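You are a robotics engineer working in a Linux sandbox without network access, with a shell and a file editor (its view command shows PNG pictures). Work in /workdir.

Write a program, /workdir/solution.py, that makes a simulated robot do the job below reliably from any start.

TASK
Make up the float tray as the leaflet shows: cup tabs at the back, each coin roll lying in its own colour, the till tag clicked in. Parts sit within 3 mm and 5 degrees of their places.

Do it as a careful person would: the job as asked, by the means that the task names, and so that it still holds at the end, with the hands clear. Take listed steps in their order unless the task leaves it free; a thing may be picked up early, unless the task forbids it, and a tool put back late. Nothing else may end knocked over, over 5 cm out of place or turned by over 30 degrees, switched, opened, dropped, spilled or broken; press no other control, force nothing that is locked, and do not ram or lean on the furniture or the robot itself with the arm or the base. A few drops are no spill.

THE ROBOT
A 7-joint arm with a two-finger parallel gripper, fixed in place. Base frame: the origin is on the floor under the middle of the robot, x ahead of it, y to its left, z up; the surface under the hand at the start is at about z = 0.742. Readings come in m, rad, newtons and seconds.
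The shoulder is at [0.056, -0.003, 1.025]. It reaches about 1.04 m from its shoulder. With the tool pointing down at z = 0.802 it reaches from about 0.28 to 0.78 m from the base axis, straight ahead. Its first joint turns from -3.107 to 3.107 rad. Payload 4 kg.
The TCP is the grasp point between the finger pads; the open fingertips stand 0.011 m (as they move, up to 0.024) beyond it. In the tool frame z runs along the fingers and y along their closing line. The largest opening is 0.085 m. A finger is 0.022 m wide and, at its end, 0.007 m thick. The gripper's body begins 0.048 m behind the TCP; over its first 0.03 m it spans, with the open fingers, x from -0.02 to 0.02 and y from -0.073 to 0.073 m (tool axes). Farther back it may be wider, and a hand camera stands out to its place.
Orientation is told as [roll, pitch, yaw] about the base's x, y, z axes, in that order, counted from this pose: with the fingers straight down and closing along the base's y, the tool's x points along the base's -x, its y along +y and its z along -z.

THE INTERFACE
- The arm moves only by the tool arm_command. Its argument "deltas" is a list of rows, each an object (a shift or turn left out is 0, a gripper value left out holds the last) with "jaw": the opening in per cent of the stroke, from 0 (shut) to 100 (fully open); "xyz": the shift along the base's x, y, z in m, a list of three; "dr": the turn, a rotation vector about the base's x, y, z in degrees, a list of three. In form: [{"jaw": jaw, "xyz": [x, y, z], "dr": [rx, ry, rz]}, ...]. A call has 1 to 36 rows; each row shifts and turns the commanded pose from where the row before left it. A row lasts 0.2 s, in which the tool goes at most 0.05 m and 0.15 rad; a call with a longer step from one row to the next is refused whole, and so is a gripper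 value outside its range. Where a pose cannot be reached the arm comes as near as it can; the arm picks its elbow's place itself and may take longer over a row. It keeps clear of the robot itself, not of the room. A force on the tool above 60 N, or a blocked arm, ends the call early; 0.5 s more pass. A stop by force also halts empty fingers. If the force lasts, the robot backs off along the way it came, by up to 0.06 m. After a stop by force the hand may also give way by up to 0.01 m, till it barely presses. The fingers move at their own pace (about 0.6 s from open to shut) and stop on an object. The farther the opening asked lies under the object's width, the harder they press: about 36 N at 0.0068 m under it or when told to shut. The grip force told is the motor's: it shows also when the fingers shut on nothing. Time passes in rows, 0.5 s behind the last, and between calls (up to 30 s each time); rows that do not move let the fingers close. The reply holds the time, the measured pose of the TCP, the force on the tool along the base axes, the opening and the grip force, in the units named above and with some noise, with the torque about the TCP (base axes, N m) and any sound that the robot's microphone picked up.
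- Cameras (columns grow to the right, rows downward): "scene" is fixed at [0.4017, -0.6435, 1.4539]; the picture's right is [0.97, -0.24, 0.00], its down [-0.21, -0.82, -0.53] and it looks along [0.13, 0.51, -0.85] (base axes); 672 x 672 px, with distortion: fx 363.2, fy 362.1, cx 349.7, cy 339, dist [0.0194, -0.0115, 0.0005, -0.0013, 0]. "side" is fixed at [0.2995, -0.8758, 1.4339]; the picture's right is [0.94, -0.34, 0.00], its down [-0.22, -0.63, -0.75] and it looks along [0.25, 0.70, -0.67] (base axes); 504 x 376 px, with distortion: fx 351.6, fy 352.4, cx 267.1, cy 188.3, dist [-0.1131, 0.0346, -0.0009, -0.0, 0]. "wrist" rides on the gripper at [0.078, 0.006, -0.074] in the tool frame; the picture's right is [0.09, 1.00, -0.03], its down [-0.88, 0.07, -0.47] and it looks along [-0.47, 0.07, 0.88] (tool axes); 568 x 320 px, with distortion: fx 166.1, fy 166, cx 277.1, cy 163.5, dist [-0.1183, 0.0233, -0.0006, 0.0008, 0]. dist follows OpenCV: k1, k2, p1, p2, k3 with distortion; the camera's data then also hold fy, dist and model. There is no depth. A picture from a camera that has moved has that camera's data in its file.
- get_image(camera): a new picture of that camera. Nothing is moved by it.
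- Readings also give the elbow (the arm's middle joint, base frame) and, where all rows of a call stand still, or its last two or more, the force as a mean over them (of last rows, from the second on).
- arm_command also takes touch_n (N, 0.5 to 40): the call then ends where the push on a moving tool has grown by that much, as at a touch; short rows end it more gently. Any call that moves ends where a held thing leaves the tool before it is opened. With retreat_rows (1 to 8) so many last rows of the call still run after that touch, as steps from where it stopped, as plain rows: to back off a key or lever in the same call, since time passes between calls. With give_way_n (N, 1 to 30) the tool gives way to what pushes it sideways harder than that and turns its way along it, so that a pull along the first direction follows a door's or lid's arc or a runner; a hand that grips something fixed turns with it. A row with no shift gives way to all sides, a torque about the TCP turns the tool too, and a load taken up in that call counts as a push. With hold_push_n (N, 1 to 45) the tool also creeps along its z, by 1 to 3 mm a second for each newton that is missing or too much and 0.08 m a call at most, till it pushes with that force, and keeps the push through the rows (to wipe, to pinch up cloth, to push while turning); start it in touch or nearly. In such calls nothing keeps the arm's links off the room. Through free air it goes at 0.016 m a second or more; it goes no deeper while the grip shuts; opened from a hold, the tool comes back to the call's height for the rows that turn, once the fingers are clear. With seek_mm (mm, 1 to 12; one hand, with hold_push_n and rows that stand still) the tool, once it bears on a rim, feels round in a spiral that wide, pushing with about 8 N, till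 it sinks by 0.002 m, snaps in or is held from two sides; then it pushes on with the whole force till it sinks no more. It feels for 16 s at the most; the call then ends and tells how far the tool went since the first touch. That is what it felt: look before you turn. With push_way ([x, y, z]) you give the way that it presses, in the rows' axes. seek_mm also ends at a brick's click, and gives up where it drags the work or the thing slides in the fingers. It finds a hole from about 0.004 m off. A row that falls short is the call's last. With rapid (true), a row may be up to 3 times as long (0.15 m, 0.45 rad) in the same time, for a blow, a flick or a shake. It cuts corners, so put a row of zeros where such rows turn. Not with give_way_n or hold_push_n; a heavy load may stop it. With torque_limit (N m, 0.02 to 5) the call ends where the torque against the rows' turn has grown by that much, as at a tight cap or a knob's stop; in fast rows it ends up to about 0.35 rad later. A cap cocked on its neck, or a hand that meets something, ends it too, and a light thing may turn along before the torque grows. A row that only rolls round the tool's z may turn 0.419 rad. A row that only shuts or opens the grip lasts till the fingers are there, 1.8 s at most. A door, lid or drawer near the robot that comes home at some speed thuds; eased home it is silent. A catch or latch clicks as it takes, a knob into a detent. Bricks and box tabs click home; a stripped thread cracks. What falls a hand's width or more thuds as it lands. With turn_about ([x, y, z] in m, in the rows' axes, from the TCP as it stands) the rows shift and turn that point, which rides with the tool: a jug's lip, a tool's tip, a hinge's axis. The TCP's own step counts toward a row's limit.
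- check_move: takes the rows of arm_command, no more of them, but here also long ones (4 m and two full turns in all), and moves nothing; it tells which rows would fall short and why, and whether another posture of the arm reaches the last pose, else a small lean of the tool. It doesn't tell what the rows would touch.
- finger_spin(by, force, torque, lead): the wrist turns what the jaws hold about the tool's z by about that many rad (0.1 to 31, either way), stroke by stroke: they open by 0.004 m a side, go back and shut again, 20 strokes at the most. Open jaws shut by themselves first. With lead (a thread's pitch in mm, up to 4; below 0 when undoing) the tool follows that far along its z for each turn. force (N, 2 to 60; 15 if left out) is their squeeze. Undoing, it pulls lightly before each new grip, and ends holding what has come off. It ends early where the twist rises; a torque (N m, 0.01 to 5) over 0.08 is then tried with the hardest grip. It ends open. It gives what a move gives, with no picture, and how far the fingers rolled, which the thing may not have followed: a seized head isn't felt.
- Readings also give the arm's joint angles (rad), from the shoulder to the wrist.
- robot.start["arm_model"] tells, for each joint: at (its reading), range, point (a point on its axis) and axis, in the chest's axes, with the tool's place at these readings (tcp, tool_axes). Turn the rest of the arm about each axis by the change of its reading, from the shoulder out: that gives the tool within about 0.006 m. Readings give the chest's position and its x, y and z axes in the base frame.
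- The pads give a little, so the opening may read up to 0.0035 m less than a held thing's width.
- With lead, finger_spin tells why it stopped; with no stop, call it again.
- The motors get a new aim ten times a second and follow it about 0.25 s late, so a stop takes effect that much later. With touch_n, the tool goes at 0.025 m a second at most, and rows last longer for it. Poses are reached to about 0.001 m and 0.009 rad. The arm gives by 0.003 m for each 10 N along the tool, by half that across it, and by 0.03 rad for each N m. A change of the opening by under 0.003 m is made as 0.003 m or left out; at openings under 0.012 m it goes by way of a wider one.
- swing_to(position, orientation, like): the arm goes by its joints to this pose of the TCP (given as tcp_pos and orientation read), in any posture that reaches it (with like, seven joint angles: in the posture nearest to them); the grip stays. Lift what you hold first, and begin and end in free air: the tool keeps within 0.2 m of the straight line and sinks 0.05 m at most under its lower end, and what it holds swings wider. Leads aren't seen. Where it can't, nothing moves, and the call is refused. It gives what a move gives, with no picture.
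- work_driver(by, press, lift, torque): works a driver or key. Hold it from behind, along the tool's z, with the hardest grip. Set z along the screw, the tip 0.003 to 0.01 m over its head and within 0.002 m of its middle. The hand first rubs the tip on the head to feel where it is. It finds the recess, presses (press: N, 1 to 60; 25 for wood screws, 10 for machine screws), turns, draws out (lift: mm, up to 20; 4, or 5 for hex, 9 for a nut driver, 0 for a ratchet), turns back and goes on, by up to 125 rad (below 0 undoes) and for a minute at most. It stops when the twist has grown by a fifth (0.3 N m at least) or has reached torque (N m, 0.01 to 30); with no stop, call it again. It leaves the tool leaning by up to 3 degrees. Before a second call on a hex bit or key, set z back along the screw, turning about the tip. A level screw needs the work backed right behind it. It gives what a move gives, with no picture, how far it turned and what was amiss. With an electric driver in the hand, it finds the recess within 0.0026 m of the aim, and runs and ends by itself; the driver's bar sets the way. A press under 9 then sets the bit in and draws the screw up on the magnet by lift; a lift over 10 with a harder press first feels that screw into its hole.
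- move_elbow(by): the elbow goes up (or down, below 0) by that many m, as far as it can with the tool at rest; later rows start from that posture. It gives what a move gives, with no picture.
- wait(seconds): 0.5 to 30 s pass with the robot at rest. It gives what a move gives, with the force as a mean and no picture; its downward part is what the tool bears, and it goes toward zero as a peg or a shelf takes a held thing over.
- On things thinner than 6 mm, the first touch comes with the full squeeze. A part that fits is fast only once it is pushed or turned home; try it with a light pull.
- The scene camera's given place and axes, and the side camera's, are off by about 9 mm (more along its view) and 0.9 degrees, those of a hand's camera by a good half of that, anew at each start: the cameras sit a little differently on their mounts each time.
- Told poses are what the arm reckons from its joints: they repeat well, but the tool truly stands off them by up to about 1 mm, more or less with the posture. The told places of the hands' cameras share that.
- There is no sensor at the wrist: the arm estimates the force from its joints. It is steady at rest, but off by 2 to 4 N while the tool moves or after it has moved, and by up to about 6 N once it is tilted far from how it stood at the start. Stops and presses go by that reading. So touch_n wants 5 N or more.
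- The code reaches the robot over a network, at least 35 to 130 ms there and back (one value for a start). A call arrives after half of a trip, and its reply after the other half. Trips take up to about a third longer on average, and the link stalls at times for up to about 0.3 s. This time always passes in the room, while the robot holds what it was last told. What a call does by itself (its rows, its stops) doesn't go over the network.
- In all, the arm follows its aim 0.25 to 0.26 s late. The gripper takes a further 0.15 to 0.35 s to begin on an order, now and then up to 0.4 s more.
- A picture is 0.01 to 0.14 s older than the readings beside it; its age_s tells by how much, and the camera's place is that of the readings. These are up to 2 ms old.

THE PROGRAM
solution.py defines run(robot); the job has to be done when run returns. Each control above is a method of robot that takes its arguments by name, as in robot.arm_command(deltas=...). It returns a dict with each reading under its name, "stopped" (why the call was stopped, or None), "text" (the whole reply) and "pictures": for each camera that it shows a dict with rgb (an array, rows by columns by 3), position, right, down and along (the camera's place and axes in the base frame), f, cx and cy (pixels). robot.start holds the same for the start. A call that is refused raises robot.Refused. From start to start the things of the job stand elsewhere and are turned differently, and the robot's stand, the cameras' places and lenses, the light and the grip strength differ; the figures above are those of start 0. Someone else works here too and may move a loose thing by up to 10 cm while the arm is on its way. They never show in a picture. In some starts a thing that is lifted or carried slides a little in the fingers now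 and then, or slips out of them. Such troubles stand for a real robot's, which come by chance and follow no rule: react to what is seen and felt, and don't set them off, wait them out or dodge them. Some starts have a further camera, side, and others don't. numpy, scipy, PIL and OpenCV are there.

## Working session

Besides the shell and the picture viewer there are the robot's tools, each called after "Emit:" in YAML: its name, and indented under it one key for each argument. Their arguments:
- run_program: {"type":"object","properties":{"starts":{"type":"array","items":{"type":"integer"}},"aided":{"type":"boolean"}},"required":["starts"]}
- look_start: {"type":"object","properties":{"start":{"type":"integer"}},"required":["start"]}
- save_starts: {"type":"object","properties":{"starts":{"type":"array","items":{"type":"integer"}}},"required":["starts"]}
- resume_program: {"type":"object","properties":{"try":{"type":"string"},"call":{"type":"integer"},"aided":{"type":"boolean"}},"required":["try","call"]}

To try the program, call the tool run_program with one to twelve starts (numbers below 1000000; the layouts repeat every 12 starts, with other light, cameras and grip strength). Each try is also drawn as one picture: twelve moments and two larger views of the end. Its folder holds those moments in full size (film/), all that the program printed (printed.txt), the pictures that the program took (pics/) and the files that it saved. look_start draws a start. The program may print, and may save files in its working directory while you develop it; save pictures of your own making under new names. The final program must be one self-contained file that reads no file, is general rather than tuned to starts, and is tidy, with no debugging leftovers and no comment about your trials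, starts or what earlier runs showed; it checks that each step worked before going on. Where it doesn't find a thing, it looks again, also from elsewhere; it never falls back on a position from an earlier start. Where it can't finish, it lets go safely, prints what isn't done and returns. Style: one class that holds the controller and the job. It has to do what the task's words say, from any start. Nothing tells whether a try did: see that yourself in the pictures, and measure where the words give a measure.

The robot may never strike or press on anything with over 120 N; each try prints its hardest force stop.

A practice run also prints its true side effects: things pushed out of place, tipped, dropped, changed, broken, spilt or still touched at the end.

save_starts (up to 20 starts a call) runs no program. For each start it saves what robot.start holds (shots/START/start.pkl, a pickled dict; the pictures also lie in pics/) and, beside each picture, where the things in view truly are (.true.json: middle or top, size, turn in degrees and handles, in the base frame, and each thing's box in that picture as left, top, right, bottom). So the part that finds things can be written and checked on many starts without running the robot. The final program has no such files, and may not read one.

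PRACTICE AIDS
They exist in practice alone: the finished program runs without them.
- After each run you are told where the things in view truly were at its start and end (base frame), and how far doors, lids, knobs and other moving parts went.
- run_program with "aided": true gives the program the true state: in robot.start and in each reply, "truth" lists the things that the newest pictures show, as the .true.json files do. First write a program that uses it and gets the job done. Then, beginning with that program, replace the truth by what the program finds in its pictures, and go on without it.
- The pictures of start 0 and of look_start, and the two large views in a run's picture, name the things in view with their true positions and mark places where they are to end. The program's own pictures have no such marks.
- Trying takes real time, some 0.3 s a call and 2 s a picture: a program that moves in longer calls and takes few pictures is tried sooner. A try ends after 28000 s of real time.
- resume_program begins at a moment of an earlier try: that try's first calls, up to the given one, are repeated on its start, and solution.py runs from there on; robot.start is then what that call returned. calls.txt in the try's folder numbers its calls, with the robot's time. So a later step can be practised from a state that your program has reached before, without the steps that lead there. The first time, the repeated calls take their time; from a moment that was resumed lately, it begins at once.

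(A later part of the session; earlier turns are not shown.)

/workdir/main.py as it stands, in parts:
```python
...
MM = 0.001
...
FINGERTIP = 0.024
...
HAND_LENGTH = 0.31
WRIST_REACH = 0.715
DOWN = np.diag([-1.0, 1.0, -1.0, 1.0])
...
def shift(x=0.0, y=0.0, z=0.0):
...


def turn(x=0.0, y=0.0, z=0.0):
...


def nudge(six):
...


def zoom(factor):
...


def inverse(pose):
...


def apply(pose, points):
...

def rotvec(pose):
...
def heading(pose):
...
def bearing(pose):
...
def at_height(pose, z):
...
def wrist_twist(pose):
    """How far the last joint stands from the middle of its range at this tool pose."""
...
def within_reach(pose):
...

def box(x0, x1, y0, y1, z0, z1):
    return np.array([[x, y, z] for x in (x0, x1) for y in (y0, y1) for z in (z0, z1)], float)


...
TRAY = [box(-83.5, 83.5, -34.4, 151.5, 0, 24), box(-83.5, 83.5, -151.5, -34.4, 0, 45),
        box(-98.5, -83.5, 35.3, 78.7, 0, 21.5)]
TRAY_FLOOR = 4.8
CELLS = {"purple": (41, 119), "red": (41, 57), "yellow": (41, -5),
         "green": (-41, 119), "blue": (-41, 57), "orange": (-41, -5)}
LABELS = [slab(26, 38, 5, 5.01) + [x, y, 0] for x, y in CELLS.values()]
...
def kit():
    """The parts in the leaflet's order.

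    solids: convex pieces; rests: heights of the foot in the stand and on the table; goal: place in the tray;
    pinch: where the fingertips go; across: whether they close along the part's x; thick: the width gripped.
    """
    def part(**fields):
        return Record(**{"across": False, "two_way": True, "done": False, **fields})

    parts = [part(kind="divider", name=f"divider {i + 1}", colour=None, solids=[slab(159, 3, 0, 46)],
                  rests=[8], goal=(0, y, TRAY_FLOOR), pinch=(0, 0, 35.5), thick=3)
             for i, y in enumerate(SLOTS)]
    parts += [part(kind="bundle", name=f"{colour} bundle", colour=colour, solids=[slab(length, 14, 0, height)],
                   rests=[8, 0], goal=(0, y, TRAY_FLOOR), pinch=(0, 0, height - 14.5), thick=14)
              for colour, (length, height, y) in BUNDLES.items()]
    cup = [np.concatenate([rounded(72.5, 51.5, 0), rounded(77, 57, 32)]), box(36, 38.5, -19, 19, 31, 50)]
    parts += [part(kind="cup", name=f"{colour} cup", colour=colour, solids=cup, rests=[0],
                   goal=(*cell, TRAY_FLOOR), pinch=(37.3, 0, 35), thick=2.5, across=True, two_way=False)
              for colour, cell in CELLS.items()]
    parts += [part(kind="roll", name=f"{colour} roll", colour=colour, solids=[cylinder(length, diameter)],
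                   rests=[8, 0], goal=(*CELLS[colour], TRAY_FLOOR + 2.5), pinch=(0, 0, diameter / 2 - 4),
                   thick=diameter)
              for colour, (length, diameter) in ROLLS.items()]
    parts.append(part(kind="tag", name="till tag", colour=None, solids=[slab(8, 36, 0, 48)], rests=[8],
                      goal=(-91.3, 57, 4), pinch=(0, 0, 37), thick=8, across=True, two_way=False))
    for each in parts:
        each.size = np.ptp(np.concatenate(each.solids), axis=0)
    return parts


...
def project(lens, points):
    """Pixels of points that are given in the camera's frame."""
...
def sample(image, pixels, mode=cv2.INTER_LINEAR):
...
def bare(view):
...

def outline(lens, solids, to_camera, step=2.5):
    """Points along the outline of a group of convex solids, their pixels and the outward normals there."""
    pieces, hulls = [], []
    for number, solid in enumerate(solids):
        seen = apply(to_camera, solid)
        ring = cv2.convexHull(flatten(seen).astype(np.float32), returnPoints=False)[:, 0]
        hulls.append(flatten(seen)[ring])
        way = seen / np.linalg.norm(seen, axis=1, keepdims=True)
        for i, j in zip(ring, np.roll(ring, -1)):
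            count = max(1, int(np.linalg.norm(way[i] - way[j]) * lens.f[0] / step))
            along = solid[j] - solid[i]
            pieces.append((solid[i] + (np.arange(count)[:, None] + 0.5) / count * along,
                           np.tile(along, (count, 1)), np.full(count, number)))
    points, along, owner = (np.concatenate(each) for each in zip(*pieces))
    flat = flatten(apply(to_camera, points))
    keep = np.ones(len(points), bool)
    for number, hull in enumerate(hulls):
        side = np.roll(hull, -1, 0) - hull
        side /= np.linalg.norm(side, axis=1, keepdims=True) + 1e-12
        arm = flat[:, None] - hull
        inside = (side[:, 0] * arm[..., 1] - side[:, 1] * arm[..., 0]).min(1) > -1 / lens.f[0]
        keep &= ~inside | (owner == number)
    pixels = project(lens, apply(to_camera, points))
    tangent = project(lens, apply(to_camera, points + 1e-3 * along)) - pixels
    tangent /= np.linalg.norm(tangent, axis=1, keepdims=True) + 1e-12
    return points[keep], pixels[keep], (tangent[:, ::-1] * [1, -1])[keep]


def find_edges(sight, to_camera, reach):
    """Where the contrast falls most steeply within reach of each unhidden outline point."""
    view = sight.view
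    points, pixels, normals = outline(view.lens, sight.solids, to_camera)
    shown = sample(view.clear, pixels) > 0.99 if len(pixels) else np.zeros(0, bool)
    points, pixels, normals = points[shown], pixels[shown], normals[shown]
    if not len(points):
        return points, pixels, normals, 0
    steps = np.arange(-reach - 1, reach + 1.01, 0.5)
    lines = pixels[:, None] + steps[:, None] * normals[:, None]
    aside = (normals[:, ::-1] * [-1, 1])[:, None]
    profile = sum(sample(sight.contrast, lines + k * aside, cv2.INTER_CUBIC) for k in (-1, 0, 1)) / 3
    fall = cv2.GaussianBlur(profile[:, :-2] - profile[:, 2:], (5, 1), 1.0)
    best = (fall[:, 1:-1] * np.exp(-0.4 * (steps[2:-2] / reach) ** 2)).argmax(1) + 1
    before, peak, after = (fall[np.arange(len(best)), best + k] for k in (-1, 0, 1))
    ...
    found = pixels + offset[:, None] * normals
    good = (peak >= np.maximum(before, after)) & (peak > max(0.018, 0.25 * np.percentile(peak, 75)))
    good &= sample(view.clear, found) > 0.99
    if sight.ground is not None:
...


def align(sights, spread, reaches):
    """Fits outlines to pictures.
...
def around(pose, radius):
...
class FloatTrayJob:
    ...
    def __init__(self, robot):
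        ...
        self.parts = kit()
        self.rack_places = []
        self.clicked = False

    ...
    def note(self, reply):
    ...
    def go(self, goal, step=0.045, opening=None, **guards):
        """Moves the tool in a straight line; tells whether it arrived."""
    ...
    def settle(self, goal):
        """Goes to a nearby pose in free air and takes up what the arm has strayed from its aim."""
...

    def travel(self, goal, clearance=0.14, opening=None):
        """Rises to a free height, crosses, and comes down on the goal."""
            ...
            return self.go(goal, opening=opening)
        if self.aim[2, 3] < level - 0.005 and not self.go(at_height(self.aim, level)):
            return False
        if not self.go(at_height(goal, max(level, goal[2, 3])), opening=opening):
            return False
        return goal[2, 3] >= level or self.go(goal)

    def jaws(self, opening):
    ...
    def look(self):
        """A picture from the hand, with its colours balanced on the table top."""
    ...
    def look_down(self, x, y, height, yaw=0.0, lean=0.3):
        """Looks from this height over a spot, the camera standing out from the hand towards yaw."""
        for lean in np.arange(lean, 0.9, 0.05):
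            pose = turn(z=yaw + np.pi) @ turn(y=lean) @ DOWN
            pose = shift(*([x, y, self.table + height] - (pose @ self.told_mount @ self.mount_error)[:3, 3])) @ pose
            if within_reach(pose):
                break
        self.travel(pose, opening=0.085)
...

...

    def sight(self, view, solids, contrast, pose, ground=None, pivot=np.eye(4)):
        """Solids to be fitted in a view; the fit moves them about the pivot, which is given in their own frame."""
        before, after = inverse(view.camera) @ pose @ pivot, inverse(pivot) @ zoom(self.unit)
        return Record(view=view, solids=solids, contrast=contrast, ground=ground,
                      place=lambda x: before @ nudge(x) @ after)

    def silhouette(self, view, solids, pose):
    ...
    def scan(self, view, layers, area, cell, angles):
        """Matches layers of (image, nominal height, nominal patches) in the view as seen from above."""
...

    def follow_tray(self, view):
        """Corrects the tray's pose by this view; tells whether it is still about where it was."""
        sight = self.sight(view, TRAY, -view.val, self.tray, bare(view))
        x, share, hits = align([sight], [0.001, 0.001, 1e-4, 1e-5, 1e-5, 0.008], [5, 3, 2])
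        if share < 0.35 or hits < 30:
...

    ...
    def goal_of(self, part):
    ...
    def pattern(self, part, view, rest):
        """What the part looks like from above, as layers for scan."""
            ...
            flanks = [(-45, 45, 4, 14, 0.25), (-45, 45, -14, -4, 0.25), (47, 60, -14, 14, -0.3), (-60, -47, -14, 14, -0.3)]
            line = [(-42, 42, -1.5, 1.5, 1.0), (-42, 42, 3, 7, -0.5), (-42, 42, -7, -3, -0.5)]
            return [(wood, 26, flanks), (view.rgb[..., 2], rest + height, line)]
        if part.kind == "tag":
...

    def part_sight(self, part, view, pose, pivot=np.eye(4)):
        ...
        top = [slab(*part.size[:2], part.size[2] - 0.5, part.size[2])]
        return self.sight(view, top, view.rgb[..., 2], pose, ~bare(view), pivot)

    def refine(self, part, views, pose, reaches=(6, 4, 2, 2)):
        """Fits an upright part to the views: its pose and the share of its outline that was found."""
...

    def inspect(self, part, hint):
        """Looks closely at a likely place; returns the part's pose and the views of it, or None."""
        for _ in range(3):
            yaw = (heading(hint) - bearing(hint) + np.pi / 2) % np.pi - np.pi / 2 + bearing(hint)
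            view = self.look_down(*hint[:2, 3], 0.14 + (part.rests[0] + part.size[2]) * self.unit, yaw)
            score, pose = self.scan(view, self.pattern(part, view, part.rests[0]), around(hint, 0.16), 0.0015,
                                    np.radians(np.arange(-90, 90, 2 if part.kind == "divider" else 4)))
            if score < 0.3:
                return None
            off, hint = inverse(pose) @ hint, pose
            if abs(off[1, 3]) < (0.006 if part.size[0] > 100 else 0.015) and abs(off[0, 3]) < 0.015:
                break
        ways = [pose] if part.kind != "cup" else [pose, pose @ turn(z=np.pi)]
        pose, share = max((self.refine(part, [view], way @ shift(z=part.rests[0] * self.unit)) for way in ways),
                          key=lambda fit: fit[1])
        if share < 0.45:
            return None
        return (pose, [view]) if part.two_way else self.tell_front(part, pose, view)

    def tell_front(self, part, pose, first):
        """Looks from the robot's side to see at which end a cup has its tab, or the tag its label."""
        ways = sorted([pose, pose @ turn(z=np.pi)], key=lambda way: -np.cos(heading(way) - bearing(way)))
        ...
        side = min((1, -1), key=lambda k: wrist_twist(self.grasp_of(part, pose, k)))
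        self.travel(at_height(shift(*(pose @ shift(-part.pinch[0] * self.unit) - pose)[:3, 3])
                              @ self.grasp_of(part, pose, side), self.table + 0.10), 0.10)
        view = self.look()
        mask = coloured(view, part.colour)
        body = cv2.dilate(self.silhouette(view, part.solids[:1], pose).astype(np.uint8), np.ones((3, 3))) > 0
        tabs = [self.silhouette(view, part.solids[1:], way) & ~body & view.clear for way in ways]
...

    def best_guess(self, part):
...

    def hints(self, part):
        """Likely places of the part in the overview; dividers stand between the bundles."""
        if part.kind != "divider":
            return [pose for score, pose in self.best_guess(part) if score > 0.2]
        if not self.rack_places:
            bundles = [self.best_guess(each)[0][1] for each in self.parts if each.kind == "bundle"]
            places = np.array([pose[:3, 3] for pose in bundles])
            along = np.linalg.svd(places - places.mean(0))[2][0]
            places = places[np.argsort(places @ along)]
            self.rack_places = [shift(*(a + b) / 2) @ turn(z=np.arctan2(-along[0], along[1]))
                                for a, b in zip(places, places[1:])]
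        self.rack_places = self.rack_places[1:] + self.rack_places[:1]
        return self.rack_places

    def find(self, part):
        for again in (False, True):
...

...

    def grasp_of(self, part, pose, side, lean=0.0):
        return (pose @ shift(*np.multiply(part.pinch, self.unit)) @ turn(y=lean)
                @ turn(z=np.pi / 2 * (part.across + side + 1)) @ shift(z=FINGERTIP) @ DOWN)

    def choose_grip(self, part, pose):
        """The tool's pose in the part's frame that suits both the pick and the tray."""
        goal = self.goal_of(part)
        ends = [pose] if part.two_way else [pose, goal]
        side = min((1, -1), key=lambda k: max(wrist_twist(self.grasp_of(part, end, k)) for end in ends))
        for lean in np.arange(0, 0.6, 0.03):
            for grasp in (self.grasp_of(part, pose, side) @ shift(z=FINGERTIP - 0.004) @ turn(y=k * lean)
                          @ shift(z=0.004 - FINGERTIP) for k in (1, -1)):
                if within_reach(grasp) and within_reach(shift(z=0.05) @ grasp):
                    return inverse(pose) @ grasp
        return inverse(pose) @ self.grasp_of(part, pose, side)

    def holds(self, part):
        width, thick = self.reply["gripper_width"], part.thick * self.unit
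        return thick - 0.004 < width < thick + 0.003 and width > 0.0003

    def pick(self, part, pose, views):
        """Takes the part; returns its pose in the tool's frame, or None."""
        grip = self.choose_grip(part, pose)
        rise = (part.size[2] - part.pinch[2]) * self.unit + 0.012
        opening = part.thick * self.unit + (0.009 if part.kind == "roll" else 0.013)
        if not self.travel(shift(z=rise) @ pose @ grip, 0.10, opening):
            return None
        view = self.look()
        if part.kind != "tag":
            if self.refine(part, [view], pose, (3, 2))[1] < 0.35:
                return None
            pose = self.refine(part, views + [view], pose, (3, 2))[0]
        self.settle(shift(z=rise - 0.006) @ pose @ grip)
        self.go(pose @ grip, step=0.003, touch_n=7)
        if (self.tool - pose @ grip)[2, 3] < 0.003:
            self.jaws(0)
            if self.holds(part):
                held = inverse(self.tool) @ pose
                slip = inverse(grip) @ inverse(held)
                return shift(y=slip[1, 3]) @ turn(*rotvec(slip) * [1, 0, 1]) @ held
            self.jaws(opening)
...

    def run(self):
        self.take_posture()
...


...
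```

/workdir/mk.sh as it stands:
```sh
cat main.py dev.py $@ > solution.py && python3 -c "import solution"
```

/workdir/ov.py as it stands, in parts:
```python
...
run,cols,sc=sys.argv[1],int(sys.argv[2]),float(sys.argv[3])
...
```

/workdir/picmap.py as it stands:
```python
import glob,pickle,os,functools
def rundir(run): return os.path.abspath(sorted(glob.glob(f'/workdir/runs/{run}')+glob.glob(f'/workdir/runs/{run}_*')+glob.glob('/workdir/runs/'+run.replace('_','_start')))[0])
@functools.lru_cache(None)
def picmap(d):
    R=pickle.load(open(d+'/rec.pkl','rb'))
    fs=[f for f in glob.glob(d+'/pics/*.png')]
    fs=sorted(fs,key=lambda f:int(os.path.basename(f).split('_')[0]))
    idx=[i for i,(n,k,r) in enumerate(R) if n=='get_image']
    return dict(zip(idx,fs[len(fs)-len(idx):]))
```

View /workdir/v/m.png

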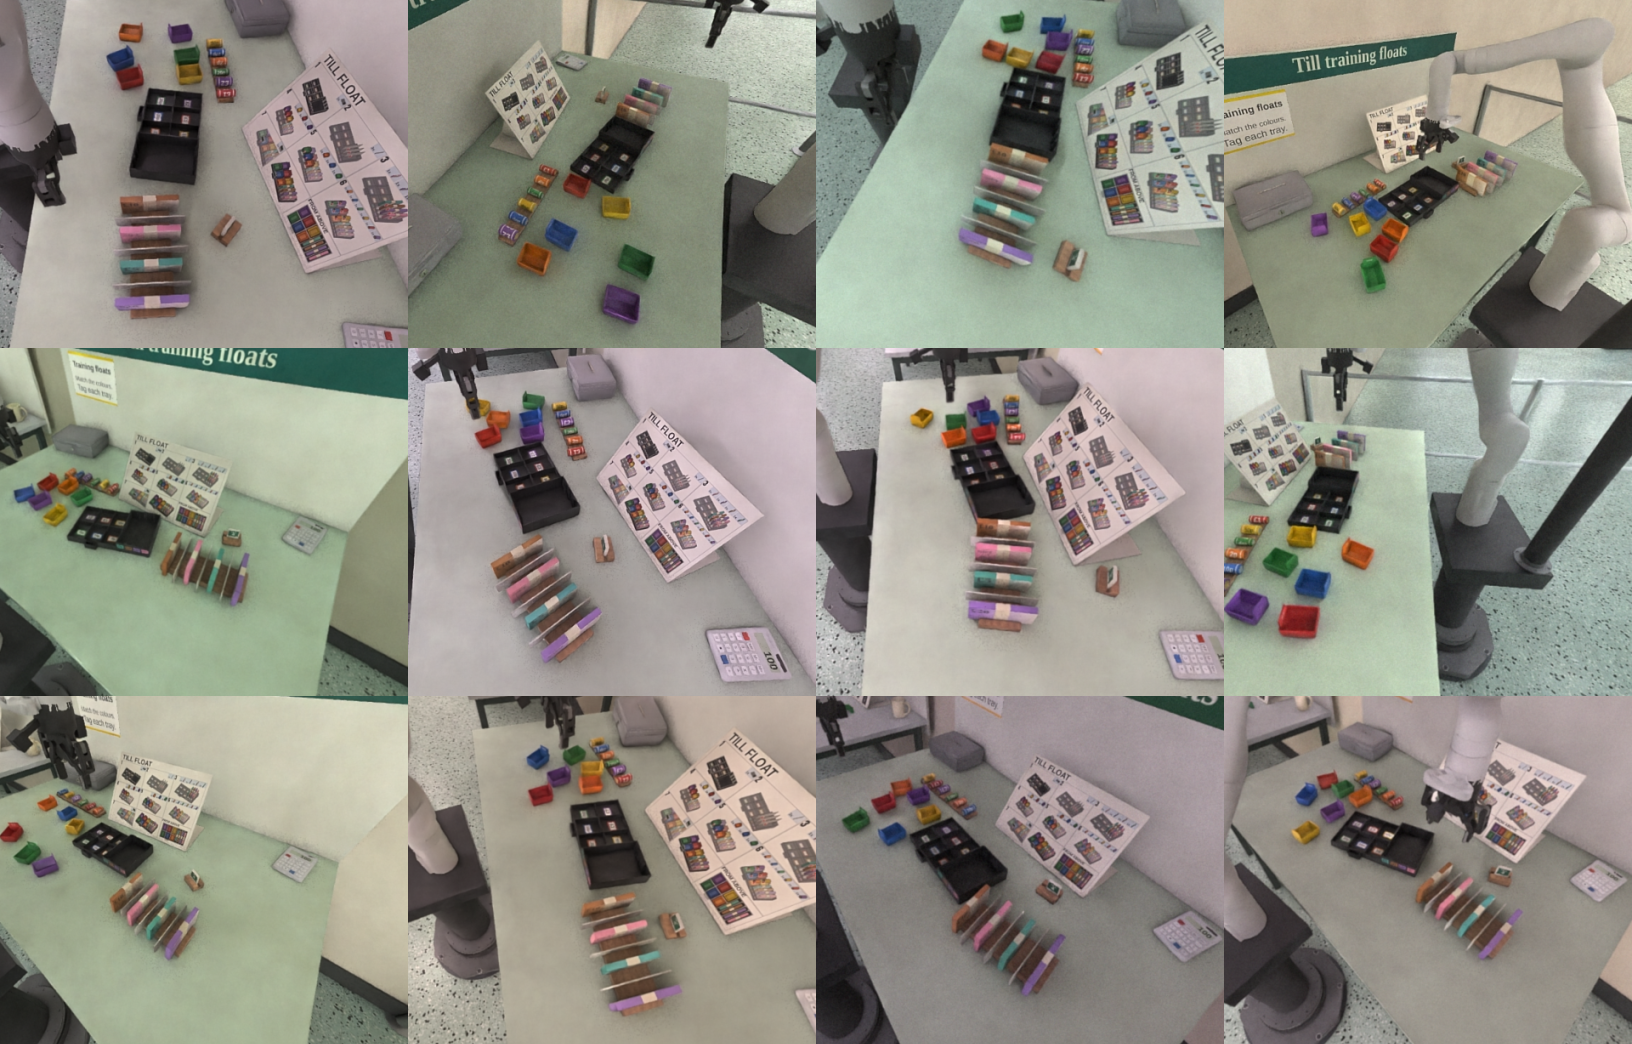

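```bash
cd /workdir && python3 - <<'E'
s=open('main.py').read()
def rep(a,b,n=1):
    global s
    assert s.count(a)>=1,a
    s=s.replace(a,b) if n==0 else s.replace(a,b,n)
rep("WRIST_REACH = 0.715","WRIST_REACH = 0.724")
rep('''    shown = sample(view.clear, pixels) > 0.99 if len(pixels) else np.zeros(0, bool)''',
'''    clear = view.clear & ~getattr(sight, "hidden", np.False_)
    shown = sample(clear, pixels) > 0.99 if len(pixels) else np.zeros(0, bool)''')
rep("good &= sample(view.clear, found) > 0.99","good &= sample(clear, found) > 0.99")
rep('''def outline(lens''','''def grow(mask, pixels):
    return cv2.dilate(mask.astype(np.uint8), np.ones((2 * pixels + 1,) * 2, np.uint8)) > 0


def outline(lens''')
rep('''goal=(-91.3, 57, 4), pinch=(0, 0, 37), thick=8, across=True, two_way=False))''','''goal=(-91.3, 57, 4), pinch=(0, 0, 33), thick=36, two_way=False))''')
rep('''        for lean in np.arange(lean, 0.9, 0.05):
            pose = turn(z=yaw + np.pi) @ turn(y=lean) @ DOWN
            pose = shift(*([x, y, self.table + height] - (pose @ self.told_mount @ self.mount_error)[:3, 3])) @ pose
''','''        for lean in np.arange(lean, 0.9, 0.05):
            pose = turn(z=yaw + np.pi) @ turn(y=lean) @ DOWN
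            pose = shift(*([x, y, self.table + height] - (pose @ self.told_mount @ self.mount_error)[:3, 3])) @ pose
            pose = at_height(pose, max(pose[2, 3], self.table + 0.118))
''')
rep('''    def sight(self, view, solids, contrast, pose, ground=None, pivot=np.eye(4)):''','''    def sight(self, view, solids, contrast, pose, ground=None, pivot=np.eye(4), hidden=np.False_):''')
rep('''contrast=contrast, ground=ground,
                      place''','''contrast=contrast, ground=ground, hidden=hidden,
                      place''')
rep('''    def follow_tray(self, view):
        """Corrects the tray's pose by this view; tells whether it is still about where it was."""
        sight = self.sight(view, TRAY, -view.val, self.tray, bare(view))
''','''    def follow_tray(self, view, hidden=np.False_):
        """Corrects the tray's pose by this view; tells whether it is still about where it was."""
        for part in self.parts:
            if part.done:
                hidden = hidden | grow(self.silhouette(view, part.solids, self.goal_of(part)), 1)
        sight = self.sight(view, TRAY, -view.val, self.tray, bare(view), hidden=hidden)
''')
rep('''            line = [(-42, 42, -1.5, 1.5, 1.0), (-42, 42, 3, 7, -0.5), (-42, 42, -7, -3, -0.5)]
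            return [(wood, 26, flanks), (view.rgb[..., 2], rest + height, line)]''','''            ridge = cv2.morphologyEx(view.rgb[..., 2], cv2.MORPH_TOPHAT, np.ones((15, 15), np.uint8)) > 0.18
            line = [(-42, 42, -1.5, 1.5, 1.0), (-42, 42, 4, 8, -0.5), (-42, 42, -8, -4, -0.5)]
            return [(wood, 26, flanks), (ridge, rest + height, line)]''')
rep('''        return self.sight(view, top, view.rgb[..., 2], pose, ~bare(view), pivot)''','''        return self.sight(view, top, view.rgb[..., 2], pose, ~bare(view), pivot, ~grow(~bare(view), 6))''')
i=s.index("    def inspect(self"); j=s.index("    def tell_front")
s=s[:i]+'''    def inspect(self, part, hint):
        """Looks closely at a likely place; returns the part's pose and the views of it, or None."""
        for _ in range(3):
            yaw = (heading(hint) - bearing(hint) + np.pi / 2) % np.pi - np.pi / 2 + bearing(hint)
            view = self.look_down(*hint[:2, 3], 0.20, yaw)
            score, pose = self.scan(view, self.pattern(part, view, part.rests[0]), around(hint, 0.16), 0.0015,
                                    np.radians(np.arange(-90, 90, 2 if part.kind == "divider" else 4)))
            self.debug = score
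            if score < (0.7 if part.kind == "divider" else 0.3):
                return None
            off, hint = inverse(pose) @ hint, pose
            if abs(off[1, 3]) < (0.006 if part.size[0] > 100 else 0.015) and abs(off[0, 3]) < 0.015:
                break
        ways = [pose] if part.kind != "cup" else [pose, pose @ turn(z=np.pi)]
        pose, share = max((self.refine(part, [view], way @ shift(z=part.rests[0] * self.unit)) for way in ways),
                          key=lambda fit: fit[1])
        if share < 0.45:
            return None
        return (pose, [view]) if part.two_way else self.tell_front(part, pose, view)

'''+s[j:]
rep('''        self.travel(at_height(shift(*(pose @ shift(-part.pinch[0] * self.unit) - pose)[:3, 3])
                              @ self.grasp_of(part, pose, side), self.table + 0.10), 0.10)
''','''        over = self.grasp_of(part, pose @ shift(-part.pinch[0] * self.unit), side)
        self.travel(lean_to_reach(at_height(over, self.table + 0.11)), 0.11)
''')
rep('''def box(x0''','''def lean_to_reach(pose):
    """The tool pose, leant outward about its TCP as far as the arm needs."""
    axis = np.array([np.sin(bearing(pose)), -np.cos(bearing(pose)), 0])
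    leant = [pose @ turn(*pose[:3, :3].T @ axis * angle) for angle in np.arange(0, 0.8, 0.02)]
    return next(filter(within_reach, leant), leant[-1])


def box(x0''')
rep('''        body = cv2.dilate(self.silhouette(view, part.solids[:1], pose).astype(np.uint8), np.ones((3, 3))) > 0''','''        body = grow(self.silhouette(view, part.solids[:1], pose), 1)''')
rep('''        if self.aim[2, 3] < level - 0.005 and not self.go(at_height(self.aim, level)):
            return False
        if not self.go(at_height(goal, max(level, goal[2, 3])), opening=opening):''','''        if self.aim[2, 3] < level - 0.005 and not self.go(lean_to_reach(at_height(self.aim, level))):
            return False
        if not self.go(lean_to_reach(at_height(goal, max(level, goal[2, 3]))), opening=opening):''')
rep("def travel(self, goal, clearance=0.14,","def travel(self, goal, clearance=0.118,")
rep("return goal[2, 3] >= level or self.go(goal)","return goal[2, 3] >= level - 1e-6 or self.go(goal)")
i=s.index("    def hints(self"); j=s.index("    def find(self")
s=s[:i]+'''    def hints(self, part):
        """Likely places of the part in the overview; dividers stand between the bundles."""
        if part.kind != "divider":
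            return [pose for score, pose in self.best_guess(part) if score > 0.2]
        bundles = [self.best_guess(each)[0][1] for each in self.parts if each.kind == "bundle"]
        middle = np.median([pose[:3, 3] for pose in bundles], 0)
        beside = [pose @ shift(y=k * 35 * self.unit) for pose in bundles for k in (1, -1)]
        places = []
        for pose in sorted(beside, key=lambda pose: np.linalg.norm(pose[:3, 3] - middle)):
            if all(abs((inverse(other) @ pose)[1, 3]) > 0.02 for other in places + self.emptied):
                places.append(pose)
        return places

'''+s[j:]
rep("                self.rack_places = []\n","")
rep("self.rack_places = []","self.emptied = []")
i=s.index("    def grasp_of(self"); j=s.index("    def run(self")
s=s[:i]+'''    def grasp_of(self, part, pose, side, lean=0.0):
        """The tool's pose on the part; it may lean in the plane of the pads."""
        tips = pose @ shift(*np.multiply(part.pinch, self.unit)) @ shift(z=0.006 * abs(lean) * (part.kind != "roll"))
        return tips @ turn(z=np.pi / 2 * (part.across + side + 1)) @ turn(y=lean) @ shift(z=FINGERTIP) @ DOWN

    def choose_grip(self, part, pose):
        """The tool's pose in the part's frame that suits both the pick and the tray."""
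        goal = self.goal_of(part)
        ends = [pose] if part.two_way else [pose, goal]
        side = min((1, -1), key=lambda k: max(wrist_twist(self.grasp_of(part, end, k)) for end in ends))
        for lean in np.arange(0, 0.6, 0.02):
            for grasp in (self.grasp_of(part, pose, side, k * lean) for k in (1, -1)):
                if within_reach(shift(z=0.035) @ grasp):
                    return inverse(pose) @ grasp
        return None

    def holds(self, part):
        width, thick = self.reply["gripper_width"], part.thick * self.unit
        return thick - 0.004 < width < thick + 0.003 and width > 0.0008

    def pick(self, part, pose, views):
        """Takes the part; returns its pose in the tool's frame, or None."""
        grip = self.choose_grip(part, pose)
        if grip is None:
            return None
        rise = (part.size[2] - part.pinch[2]) * self.unit + 0.012
        opening = part.thick * self.unit + (0.009 if part.kind == "roll" else 0.013)
        if not self.travel(shift(z=rise) @ pose @ grip, 0.11, opening):
            return None
        view = self.look()
        if self.refine(part, [view], pose, (3, 2))[1] < 0.3:
            return None
        pose = self.refine(part, views + [view], pose, (3, 2))[0]
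        self.settle(shift(z=rise - 0.006) @ pose @ grip)
        self.go(pose @ grip, step=0.003, touch_n=7)
        if (self.tool - pose @ grip)[2, 3] < 0.003:
            self.jaws(0)
            if self.holds(part):
                held = inverse(self.tool) @ pose
                slip = inverse(grip) @ inverse(held)
                return shift(y=slip[1, 3]) @ turn(*rotvec(slip) * [1, 0, 1]) @ held
            self.jaws(opening)
        self.go(shift(z=rise) @ self.aim, step=0.01)
        return None

    def divider_in_hand(self, part, held):
        """Finds the far end of the held divider against the dark tray."""
        held = held @ turn(z=np.pi * (held[0, 0] < 0))
        over = self.aim
        along = np.arange(20, 150, 0.25)
        for back in (0.055, 0.10, 0.015):
            self.go(over @ shift(x=-back))
            view = self.look()
            to_camera = inverse(view.camera) @ view.tool @ held @ zoom(self.unit)
            lines = np.array([[[x, y, part.size[2]] for x in along] for y in (-0.7, 0, 0.7, -8, 8)])
            light = sample(np.where(self.lens.sharp, view.val, 1), project(self.lens, apply(to_camera, lines)))
            edge, flanks = light[:3].mean(0), light[3:].min(0)
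            ends = np.flatnonzero((edge < (np.percentile(edge, 85) + np.percentile(flanks, 20)) / 2))
            if len(ends) and ends[0] > 16 and flanks[ends[0] - 16] < 0.55:
                return held @ shift(x=(along[ends[0]] - part.size[0] / 2) * self.unit)
        return held

    def check_hold(self, part, view, held):
        """The part's pose in the hand as this view shows it."""
        pivot = inverse(held) @ shift(z=FINGERTIP - 0.006)
        sight = self.part_sight(part, view, view.tool @ held, pivot)
        spread = [0.003, 0.0005, 0.002, 0.004, 0.04, 0.004] if part.colour else [0.0005, 0.0005, 1e-4, 1e-4, 1e-3, 0.004]
        x, share, hits = align([sight], spread, [8, 5, 3, 2])
        return held @ pivot @ nudge(x) @ inverse(pivot) if share > 0.4 and hits > 15 else held

    def placing_pose(self, part, held):
        goal = self.goal_of(part)
        ways = [goal, goal @ turn(z=np.pi)] if part.two_way else [goal]
        pose = min((way @ inverse(held) for way in ways), key=wrist_twist)
        if part.kind == "roll":
            # only the thin tips of the fingers fit between a roll and its cup
            tips = apply(pose, [[-0.011, 0, FINGERTIP], [0.011, 0, FINGERTIP]])[:, 2].min()
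            pose = shift(z=self.table + CUP_RIM * self.unit - 0.004 - tips) @ pose
        return pose

    def press_home(self):
        for force in (15, 28, 42):
            if not self.clicked:
                self.note(self.robot.arm_command(deltas=[{"xyz": [0, 0, 0]}] * 8, hold_push_n=force, push_way=[0, 0, -1]))
        self.note(self.robot.arm_command(deltas=[{"xyz": [0, 0, 0]}] * 8, hold_push_n=2, push_way=[0, 0, -1]))

    def place(self, part, held):
        """Carries the held part to the tray and sets it in."""
        hang = part.pinch[2] * self.unit + FINGERTIP
        rise = {"divider": 46, "bundle": 74, "cup": 54, "roll": 36, "tag": 24}[part.kind] * self.unit
        self.go(shift(z=0.03) @ self.aim, step=0.008)
        if not self.holds(part):
            return False
        self.travel(at_height(self.placing_pose(part, held), self.table + hang + 0.10), hang + 0.10)
        for dx, dy in [(0, 0), (0, 0), (1.5, 0), (-1.5, 0), (0, 1.5), (0, -1.5)]:
            if not self.holds(part):
                return False
            if part.kind == "divider":
                self.go(shift(z=rise + 0.01) @ self.placing_pose(part, held))
                held = self.divider_in_hand(part, held)
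            view = self.look()
            if part.kind != "tag":
                held = self.check_hold(part, view, held)
            self.follow_tray(view, grow(self.silhouette(view, part.solids, view.tool @ held), 2))
            pose = shift(*self.tray[:3, :2] @ [dx * MM, dy * MM]) @ self.placing_pose(part, held)
            self.settle(shift(z=rise) @ pose)
            self.clicked = False
            self.go(shift(z=-0.002 if part.kind in ("divider", "tag") else 0) @ pose, step=0.003, touch_n=7)
            short = (self.tool - pose)[2, 3]
            self.debug = short
            view = self.look()
            self.follow_tray(view, grow(self.silhouette(view, part.solids, view.tool @ held), 2))
            if short < (0.012 if part.kind == "tag" else 0.006):
                break
            self.go(shift(z=rise + 0.02 - short) @ self.aim, step=0.01)
        if part.kind == "tag":
            self.press_home()
        self.jaws(max(0.013, part.thick * self.unit + 0.004))
        self.go(shift(z=0.03) @ self.aim, step=0.006)
        return True

    def seated(self, part):
        goal = self.goal_of(part)
        view = self.look_down(*goal[:2, 3], 0.22, heading(goal))
        self.follow_tray(view, grow(self.silhouette(view, part.solids, goal), 1))
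        goal = self.goal_of(part)
        pose, share = self.refine(part, [view], goal)
        self.debug = (inverse(goal) @ pose, share)
        return True

    def fit(self, part):
        for _ in range(4):
            found = self.find(part)
            if found is None:
                return False
            held = self.pick(part, *found)
            if held is not None and self.place(part, held) and self.seated(part):
                if part.kind == "divider":
                    self.emptied.append(found[0])
                return True
        return False

'''+s[j:]
rep("TRAY_FLOOR = 4.8\n","TRAY_FLOOR = 4.8\nCUP_RIM = TRAY_FLOOR + 32\n")
rep("pinch=(37.3, 0, 35), thick=2.5,","pinch=(36.5, 0, 35), thick=4,")
rep("box(36, 38.5, -19, 19, 31, 50)","box(34.5, 38.5, -19, 19, 31, 50)")
open('main.py','w').write(s)
E
cat > brief.sh <<'E'
#!/bin/sh
# brief.sh rundir [pattern]: condensed log
grep -E "${2:-arm_c.*stopped|sound|seated|pick\(.*None|follow_tray.*False|-> None|-> False|Trace|Error}" $1/log.txt | grep -vE "survey\(\)|take_posture" | sed -e 's/!! mean force: [^]]*\]//' -e 's/the force on the tool changed.*got/TOUCH/' -e 's/  */ /g' -e 's/|-\?0.0 -\?0.0 /|/g' | cut -c1-${W:-170}
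E
chmod +x brief.sh; sh mk.sh; CROP=200,60,380,260 python3 ov.py 007 4 2.4 312 316 322 303
```

```text
(no output)
```

View /workdir/v/m.png

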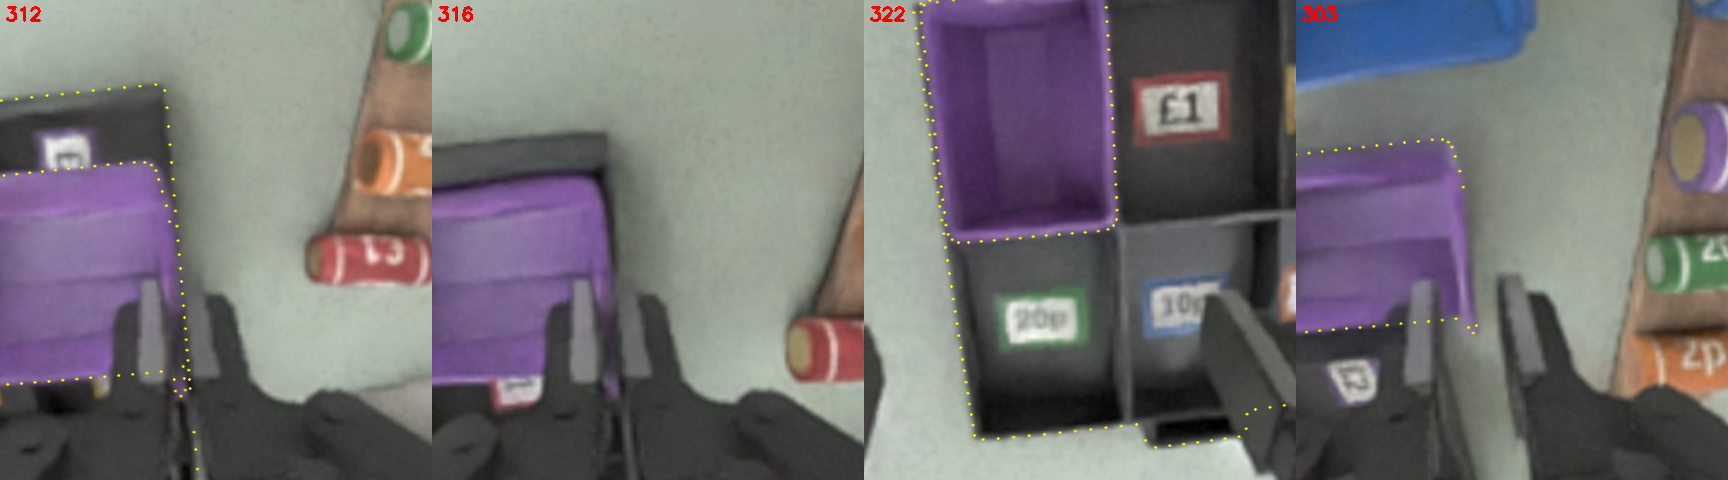

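Emit:
run_program:
  starts: [5,8,3,0]

```text
start 5: the program ran to its end; ended at 805 s after 483 calls; force stops 0; side effects: none; picture: runs/008_start5/film.png
truly, at the start (base frame, m): float tray middle [0.559, -0.082, 0.771], turned -89.0 degrees; two pound coin cup middle [0.637, 0.134, 0.773], turned -93.0 degrees; two pound coin roll middle [0.783, 0.148, 0.77], turned 83.0 degrees; one pound coin cup middle [0.481, 0.179, 0.773], turned -78.0 degrees; one pound coin roll middle [0.753, -0.008, 0.767], turned -98.0 degrees; fifty pence coin cup middle [0.486, 0.373, 0.773], turned 51.0 degrees; fifty pence coin roll middle [0.795, 0.253, 0.769], turned 83.0 degrees; twenty pence coin cup middle [0.709, 0.322, 0.773], turned 55.0 degrees; twenty pence coin roll middle [0.777, 0.098, 0.766], turned 83.0 degrees; ten pence coin cup middle [0.662, 0.222, 0.773], turned -92.0 degrees; ten pence coin roll middle [0.789, 0.201, 0.768], turned -99.0 degrees; two pence coin cup middle [0.543, 0.265, 0.773], turned -120.0 degrees; two pence coin roll middle [0.77, 0.043, 0.769], turned 83.0 degrees; five pound note bundle middle [0.479, -0.476, 0.79], turned 14.0 degrees; ten pound note bundle middle [0.443, -0.33, 0.792], turned 14.0 degrees; twenty pound note bundle middle [0.498, -0.549, 0.794], turned 14.0 degrees
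truly, at the end (base frame, m): float tray middle [0.559, -0.082, 0.771], turned -89.0 degrees; two pound coin cup middle [0.609, 0.046, 0.779], turned -89.0 degrees; two pound coin roll middle [0.611, 0.05, 0.772], turned 89.0 degrees; one pound coin cup middle [0.61, -0.021, 0.779], turned -89.0 degrees; one pound coin roll middle [0.609, -0.021, 0.769], turned -91.0 degrees; fifty pence coin cup middle [0.612, -0.087, 0.779], turned -90.0 degrees; fifty pence coin roll middle [0.609, -0.086, 0.771], turned 89.0 degrees; twenty pence coin cup middle [0.521, 0.045, 0.779], turned -90.0 degrees; twenty pence coin roll middle [0.521, 0.045, 0.768], turned 89.0 degrees; ten pence coin cup middle [0.522, -0.02, 0.779], turned -89.0 degrees; ten pence coin roll middle [0.522, -0.023, 0.769], turned -89.0 degrees; two pence coin cup middle [0.521, -0.088, 0.779], turned -90.0 degrees; two pence coin roll middle [0.522, -0.087, 0.77], turned 91.0 degrees; five pound note bundle middle [0.567, -0.134, 0.787], turned 1.0 degrees; ten pound note bundle middle [0.567, -0.166, 0.789], turned 1.0 degrees; twenty pound note bundle middle [0.567, -0.195, 0.791], turned 1.0 degrees
The float tray is made up.

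start 8: the program ran to its end; ended at 880 s after 536 calls; force stops 0; side effects: none; picture: runs/008_start8/film.png
truly, at the start (base frame, m): float tray middle [0.579, -0.014, 0.761], turned -88.0 degrees; two pound coin cup middle [0.372, 0.089, 0.763], turned -109.0 degrees; two pound coin roll middle [0.714, 0.377, 0.761], turned 90.0 degrees; one pound coin cup middle [0.39, 0.351, 0.763], turned -52.0 degrees; one pound coin roll middle [0.714, 0.267, 0.758], turned -90.0 degrees; fifty pence coin cup middle [0.574, 0.197, 0.763], turned 117.0 degrees; fifty pence coin roll middle [0.713, 0.43, 0.76], turned -90.0 degrees; twenty pence coin cup middle [0.367, 0.191, 0.763], turned -68.0 degrees; twenty pence coin roll middle [0.714, 0.322, 0.757], turned 90.0 degrees; ten pence coin cup middle [0.613, 0.304, 0.763], turned 97.0 degrees; ten pence coin roll middle [0.713, 0.484, 0.759], turned -90.0 degrees; two pence coin cup middle [0.602, 0.443, 0.763], turned -85.0 degrees; two pence coin roll middle [0.714, 0.213, 0.759], turned -90.0 degrees; five pound note bundle middle [0.455, -0.35, 0.777], turned -1.0 degrees; ten pound note bundle middle [0.457, -0.22, 0.779], turned -1.0 degrees; twenty pound note bundle middle [0.454, -0.415, 0.781], turned -1.0 degrees
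truly, at the end (base frame, m): float tray middle [0.578, -0.014, 0.761], turned -89.0 degrees; two pound coin cup middle [0.622, 0.097, 0.768], turned -90.0 degrees; two pound coin roll middle [0.62, 0.096, 0.761], turned 91.0 degrees; one pound coin cup middle [0.622, 0.04, 0.768], turned -90.0 degrees; one pound coin roll middle [0.622, 0.041, 0.759], turned -89.0 degrees; fifty pence coin cup middle [0.623, -0.018, 0.768], turned -89.0 degrees; fifty pence coin roll middle [0.622, -0.013, 0.761], turned -89.0 degrees; twenty pence coin cup middle [0.546, 0.094, 0.768], turned -89.0 degrees; twenty pence coin roll middle [0.547, 0.095, 0.758], turned 92.0 degrees; ten pence coin cup middle [0.545, 0.039, 0.768], turned -89.0 degrees; ten pence coin roll middle [0.548, 0.037, 0.759], turned -89.0 degrees; two pence coin cup middle [0.546, -0.019, 0.768], turned -89.0 degrees; two pence coin roll middle [0.546, -0.019, 0.76], turned -91.0 degrees; five pound note bundle middle [0.587, -0.058, 0.775], turned 1.0 degrees; ten pound note bundle middle [0.587, -0.086, 0.776], turned 1.0 degrees; twenty pound note bundle middle [0.587, -0.113, 0.778], turned 1.0 degrees
Not done: till tag

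start 3: the program ran to its end; ended at 916 s after 533 calls; force stops 0; side effects: none; picture: runs/008_start3/film.png
truly, at the start (base frame, m): float tray middle [0.566, 0.005, 0.774], turned -86.0 degrees; two pound coin cup middle [0.68, 0.433, 0.776], turned 65.0 degrees; two pound coin roll middle [0.714, 0.243, 0.774], turned -83.0 degrees; one pound coin cup middle [0.45, 0.307, 0.776], turned 104.0 degrees; one pound coin roll middle [0.73, 0.104, 0.77], turned -83.0 degrees; fifty pence coin cup middle [0.587, 0.313, 0.776], turned 77.0 degrees; fifty pence coin roll middle [0.703, 0.336, 0.773], turned -83.0 degrees; twenty pence coin cup middle [0.394, 0.396, 0.776], turned -111.0 degrees; twenty pence coin roll middle [0.719, 0.197, 0.769], turned -84.0 degrees; ten pence coin cup middle [0.613, 0.221, 0.776], turned -85.0 degrees; ten pence coin roll middle [0.708, 0.29, 0.771], turned -83.0 degrees; two pence coin cup middle [0.485, 0.226, 0.776], turned 107.0 degrees; two pence coin roll middle [0.724, 0.15, 0.772], turned -83.0 degrees; five pound note bundle middle [0.474, -0.365, 0.793], turned 0.0 degrees; ten pound note bundle middle [0.474, -0.215, 0.795], turned 0.0 degrees; twenty pound note bundle middle [0.474, -0.44, 0.797], turned 0.0 degrees
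truly, at the end (base frame, m): float tray middle [0.566, 0.005, 0.774], turned -86.0 degrees; two pound coin cup middle [0.609, 0.135, 0.782], turned -86.0 degrees; two pound coin roll middle [0.611, 0.137, 0.774], turned -87.0 degrees; one pound coin cup middle [0.614, 0.069, 0.782], turned -86.0 degrees; one pound coin roll middle [0.614, 0.065, 0.772], turned -85.0 degrees; fifty pence coin cup middle [0.617, 0.003, 0.782], turned -86.0 degrees; fifty pence coin roll middle [0.62, 0.001, 0.774], turned -85.0 degrees; twenty pence coin cup middle [0.521, 0.13, 0.782], turned -86.0 degrees; twenty pence coin roll middle [0.522, 0.13, 0.771], turned -87.0 degrees; ten pence coin cup middle [0.527, 0.065, 0.782], turned -87.0 degrees; ten pence coin roll middle [0.526, 0.063, 0.772], turned -88.0 degrees; two pence coin cup middle [0.531, -0.003, 0.782], turned -87.0 degrees; two pence coin roll middle [0.53, -0.005, 0.773], turned -87.0 degrees; five pound note bundle middle [0.577, -0.046, 0.79], turned 4.0 degrees; ten pound note bundle middle [0.58, -0.078, 0.792], turned 4.0 degrees; twenty pound note bundle middle [0.582, -0.107, 0.794], turned 4.0 degrees
Not done: till tag

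start 0: the program ran to its end; ended at 801 s after 503 calls; force stops 0; side effects: none; picture: runs/008_start0/film.png
truly, at the start (base frame, m): float tray middle [0.55, -0.121, 0.765], turned -111.0 degrees; two pound coin cup middle [0.704, 0.3, 0.767], turned 92.0 degrees; two pound coin roll middle [0.774, 0.026, 0.765], turned -100.0 degrees; one pound coin cup middle [0.485, 0.114, 0.767], turned -83.0 degrees; one pound coin roll middle [0.764, -0.021, 0.762], turned -100.0 degrees; fifty pence coin cup middle [0.677, 0.089, 0.767], turned 86.0 degrees; fifty pence coin roll middle [0.805, 0.215, 0.764], turned 80.0 degrees; twenty pence coin cup middle [0.691, 0.171, 0.767], turned -91.0 degrees; twenty pence coin roll middle [0.781, 0.074, 0.761], turned 80.0 degrees; ten pence coin cup middle [0.47, 0.209, 0.767], turned -71.0 degrees; ten pence coin roll middle [0.797, 0.167, 0.762], turned -100.0 degrees; two pence coin cup middle [0.531, 0.343, 0.767], turned -113.0 degrees; two pence coin roll middle [0.79, 0.12, 0.763], turned -100.0 degrees; five pound note bundle middle [0.425, -0.487, 0.783], turned -11.0 degrees; ten pound note bundle middle [0.452, -0.346, 0.785], turned -11.0 degrees; twenty pound note bundle middle [0.412, -0.557, 0.787], turned -11.0 degrees
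truly, at the end (base frame, m): float tray middle [0.55, -0.121, 0.765], turned -111.0 degrees; two pound coin cup middle [0.64, -0.027, 0.773], turned -111.0 degrees; two pound coin roll middle [0.64, -0.027, 0.766], turned -112.0 degrees; one pound coin cup middle [0.618, -0.084, 0.773], turned -111.0 degrees; one pound coin roll middle [0.617, -0.084, 0.763], turned -111.0 degrees; fifty pence coin cup middle [0.595, -0.143, 0.773], turned -111.0 degrees; fifty pence coin roll middle [0.592, -0.148, 0.765], turned 69.0 degrees; twenty pence coin cup middle [0.563, 0.006, 0.773], turned -111.0 degrees; twenty pence coin roll middle [0.561, 0.007, 0.762], turned 70.0 degrees; ten pence coin cup middle [0.539, -0.053, 0.773], turned -112.0 degrees; ten pence coin roll middle [0.539, -0.053, 0.764], turned -113.0 degrees; two pence coin cup middle [0.516, -0.113, 0.773], turned -112.0 degrees; two pence coin roll middle [0.516, -0.112, 0.764], turned -112.0 degrees; five pound note bundle middle [0.54, -0.17, 0.78], turned -21.0 degrees; ten pound note bundle middle [0.529, -0.196, 0.782], turned -21.0 degrees; twenty pound note bundle middle [0.518, -0.225, 0.784], turned -21.0 degrees
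The float tray is made up.
```

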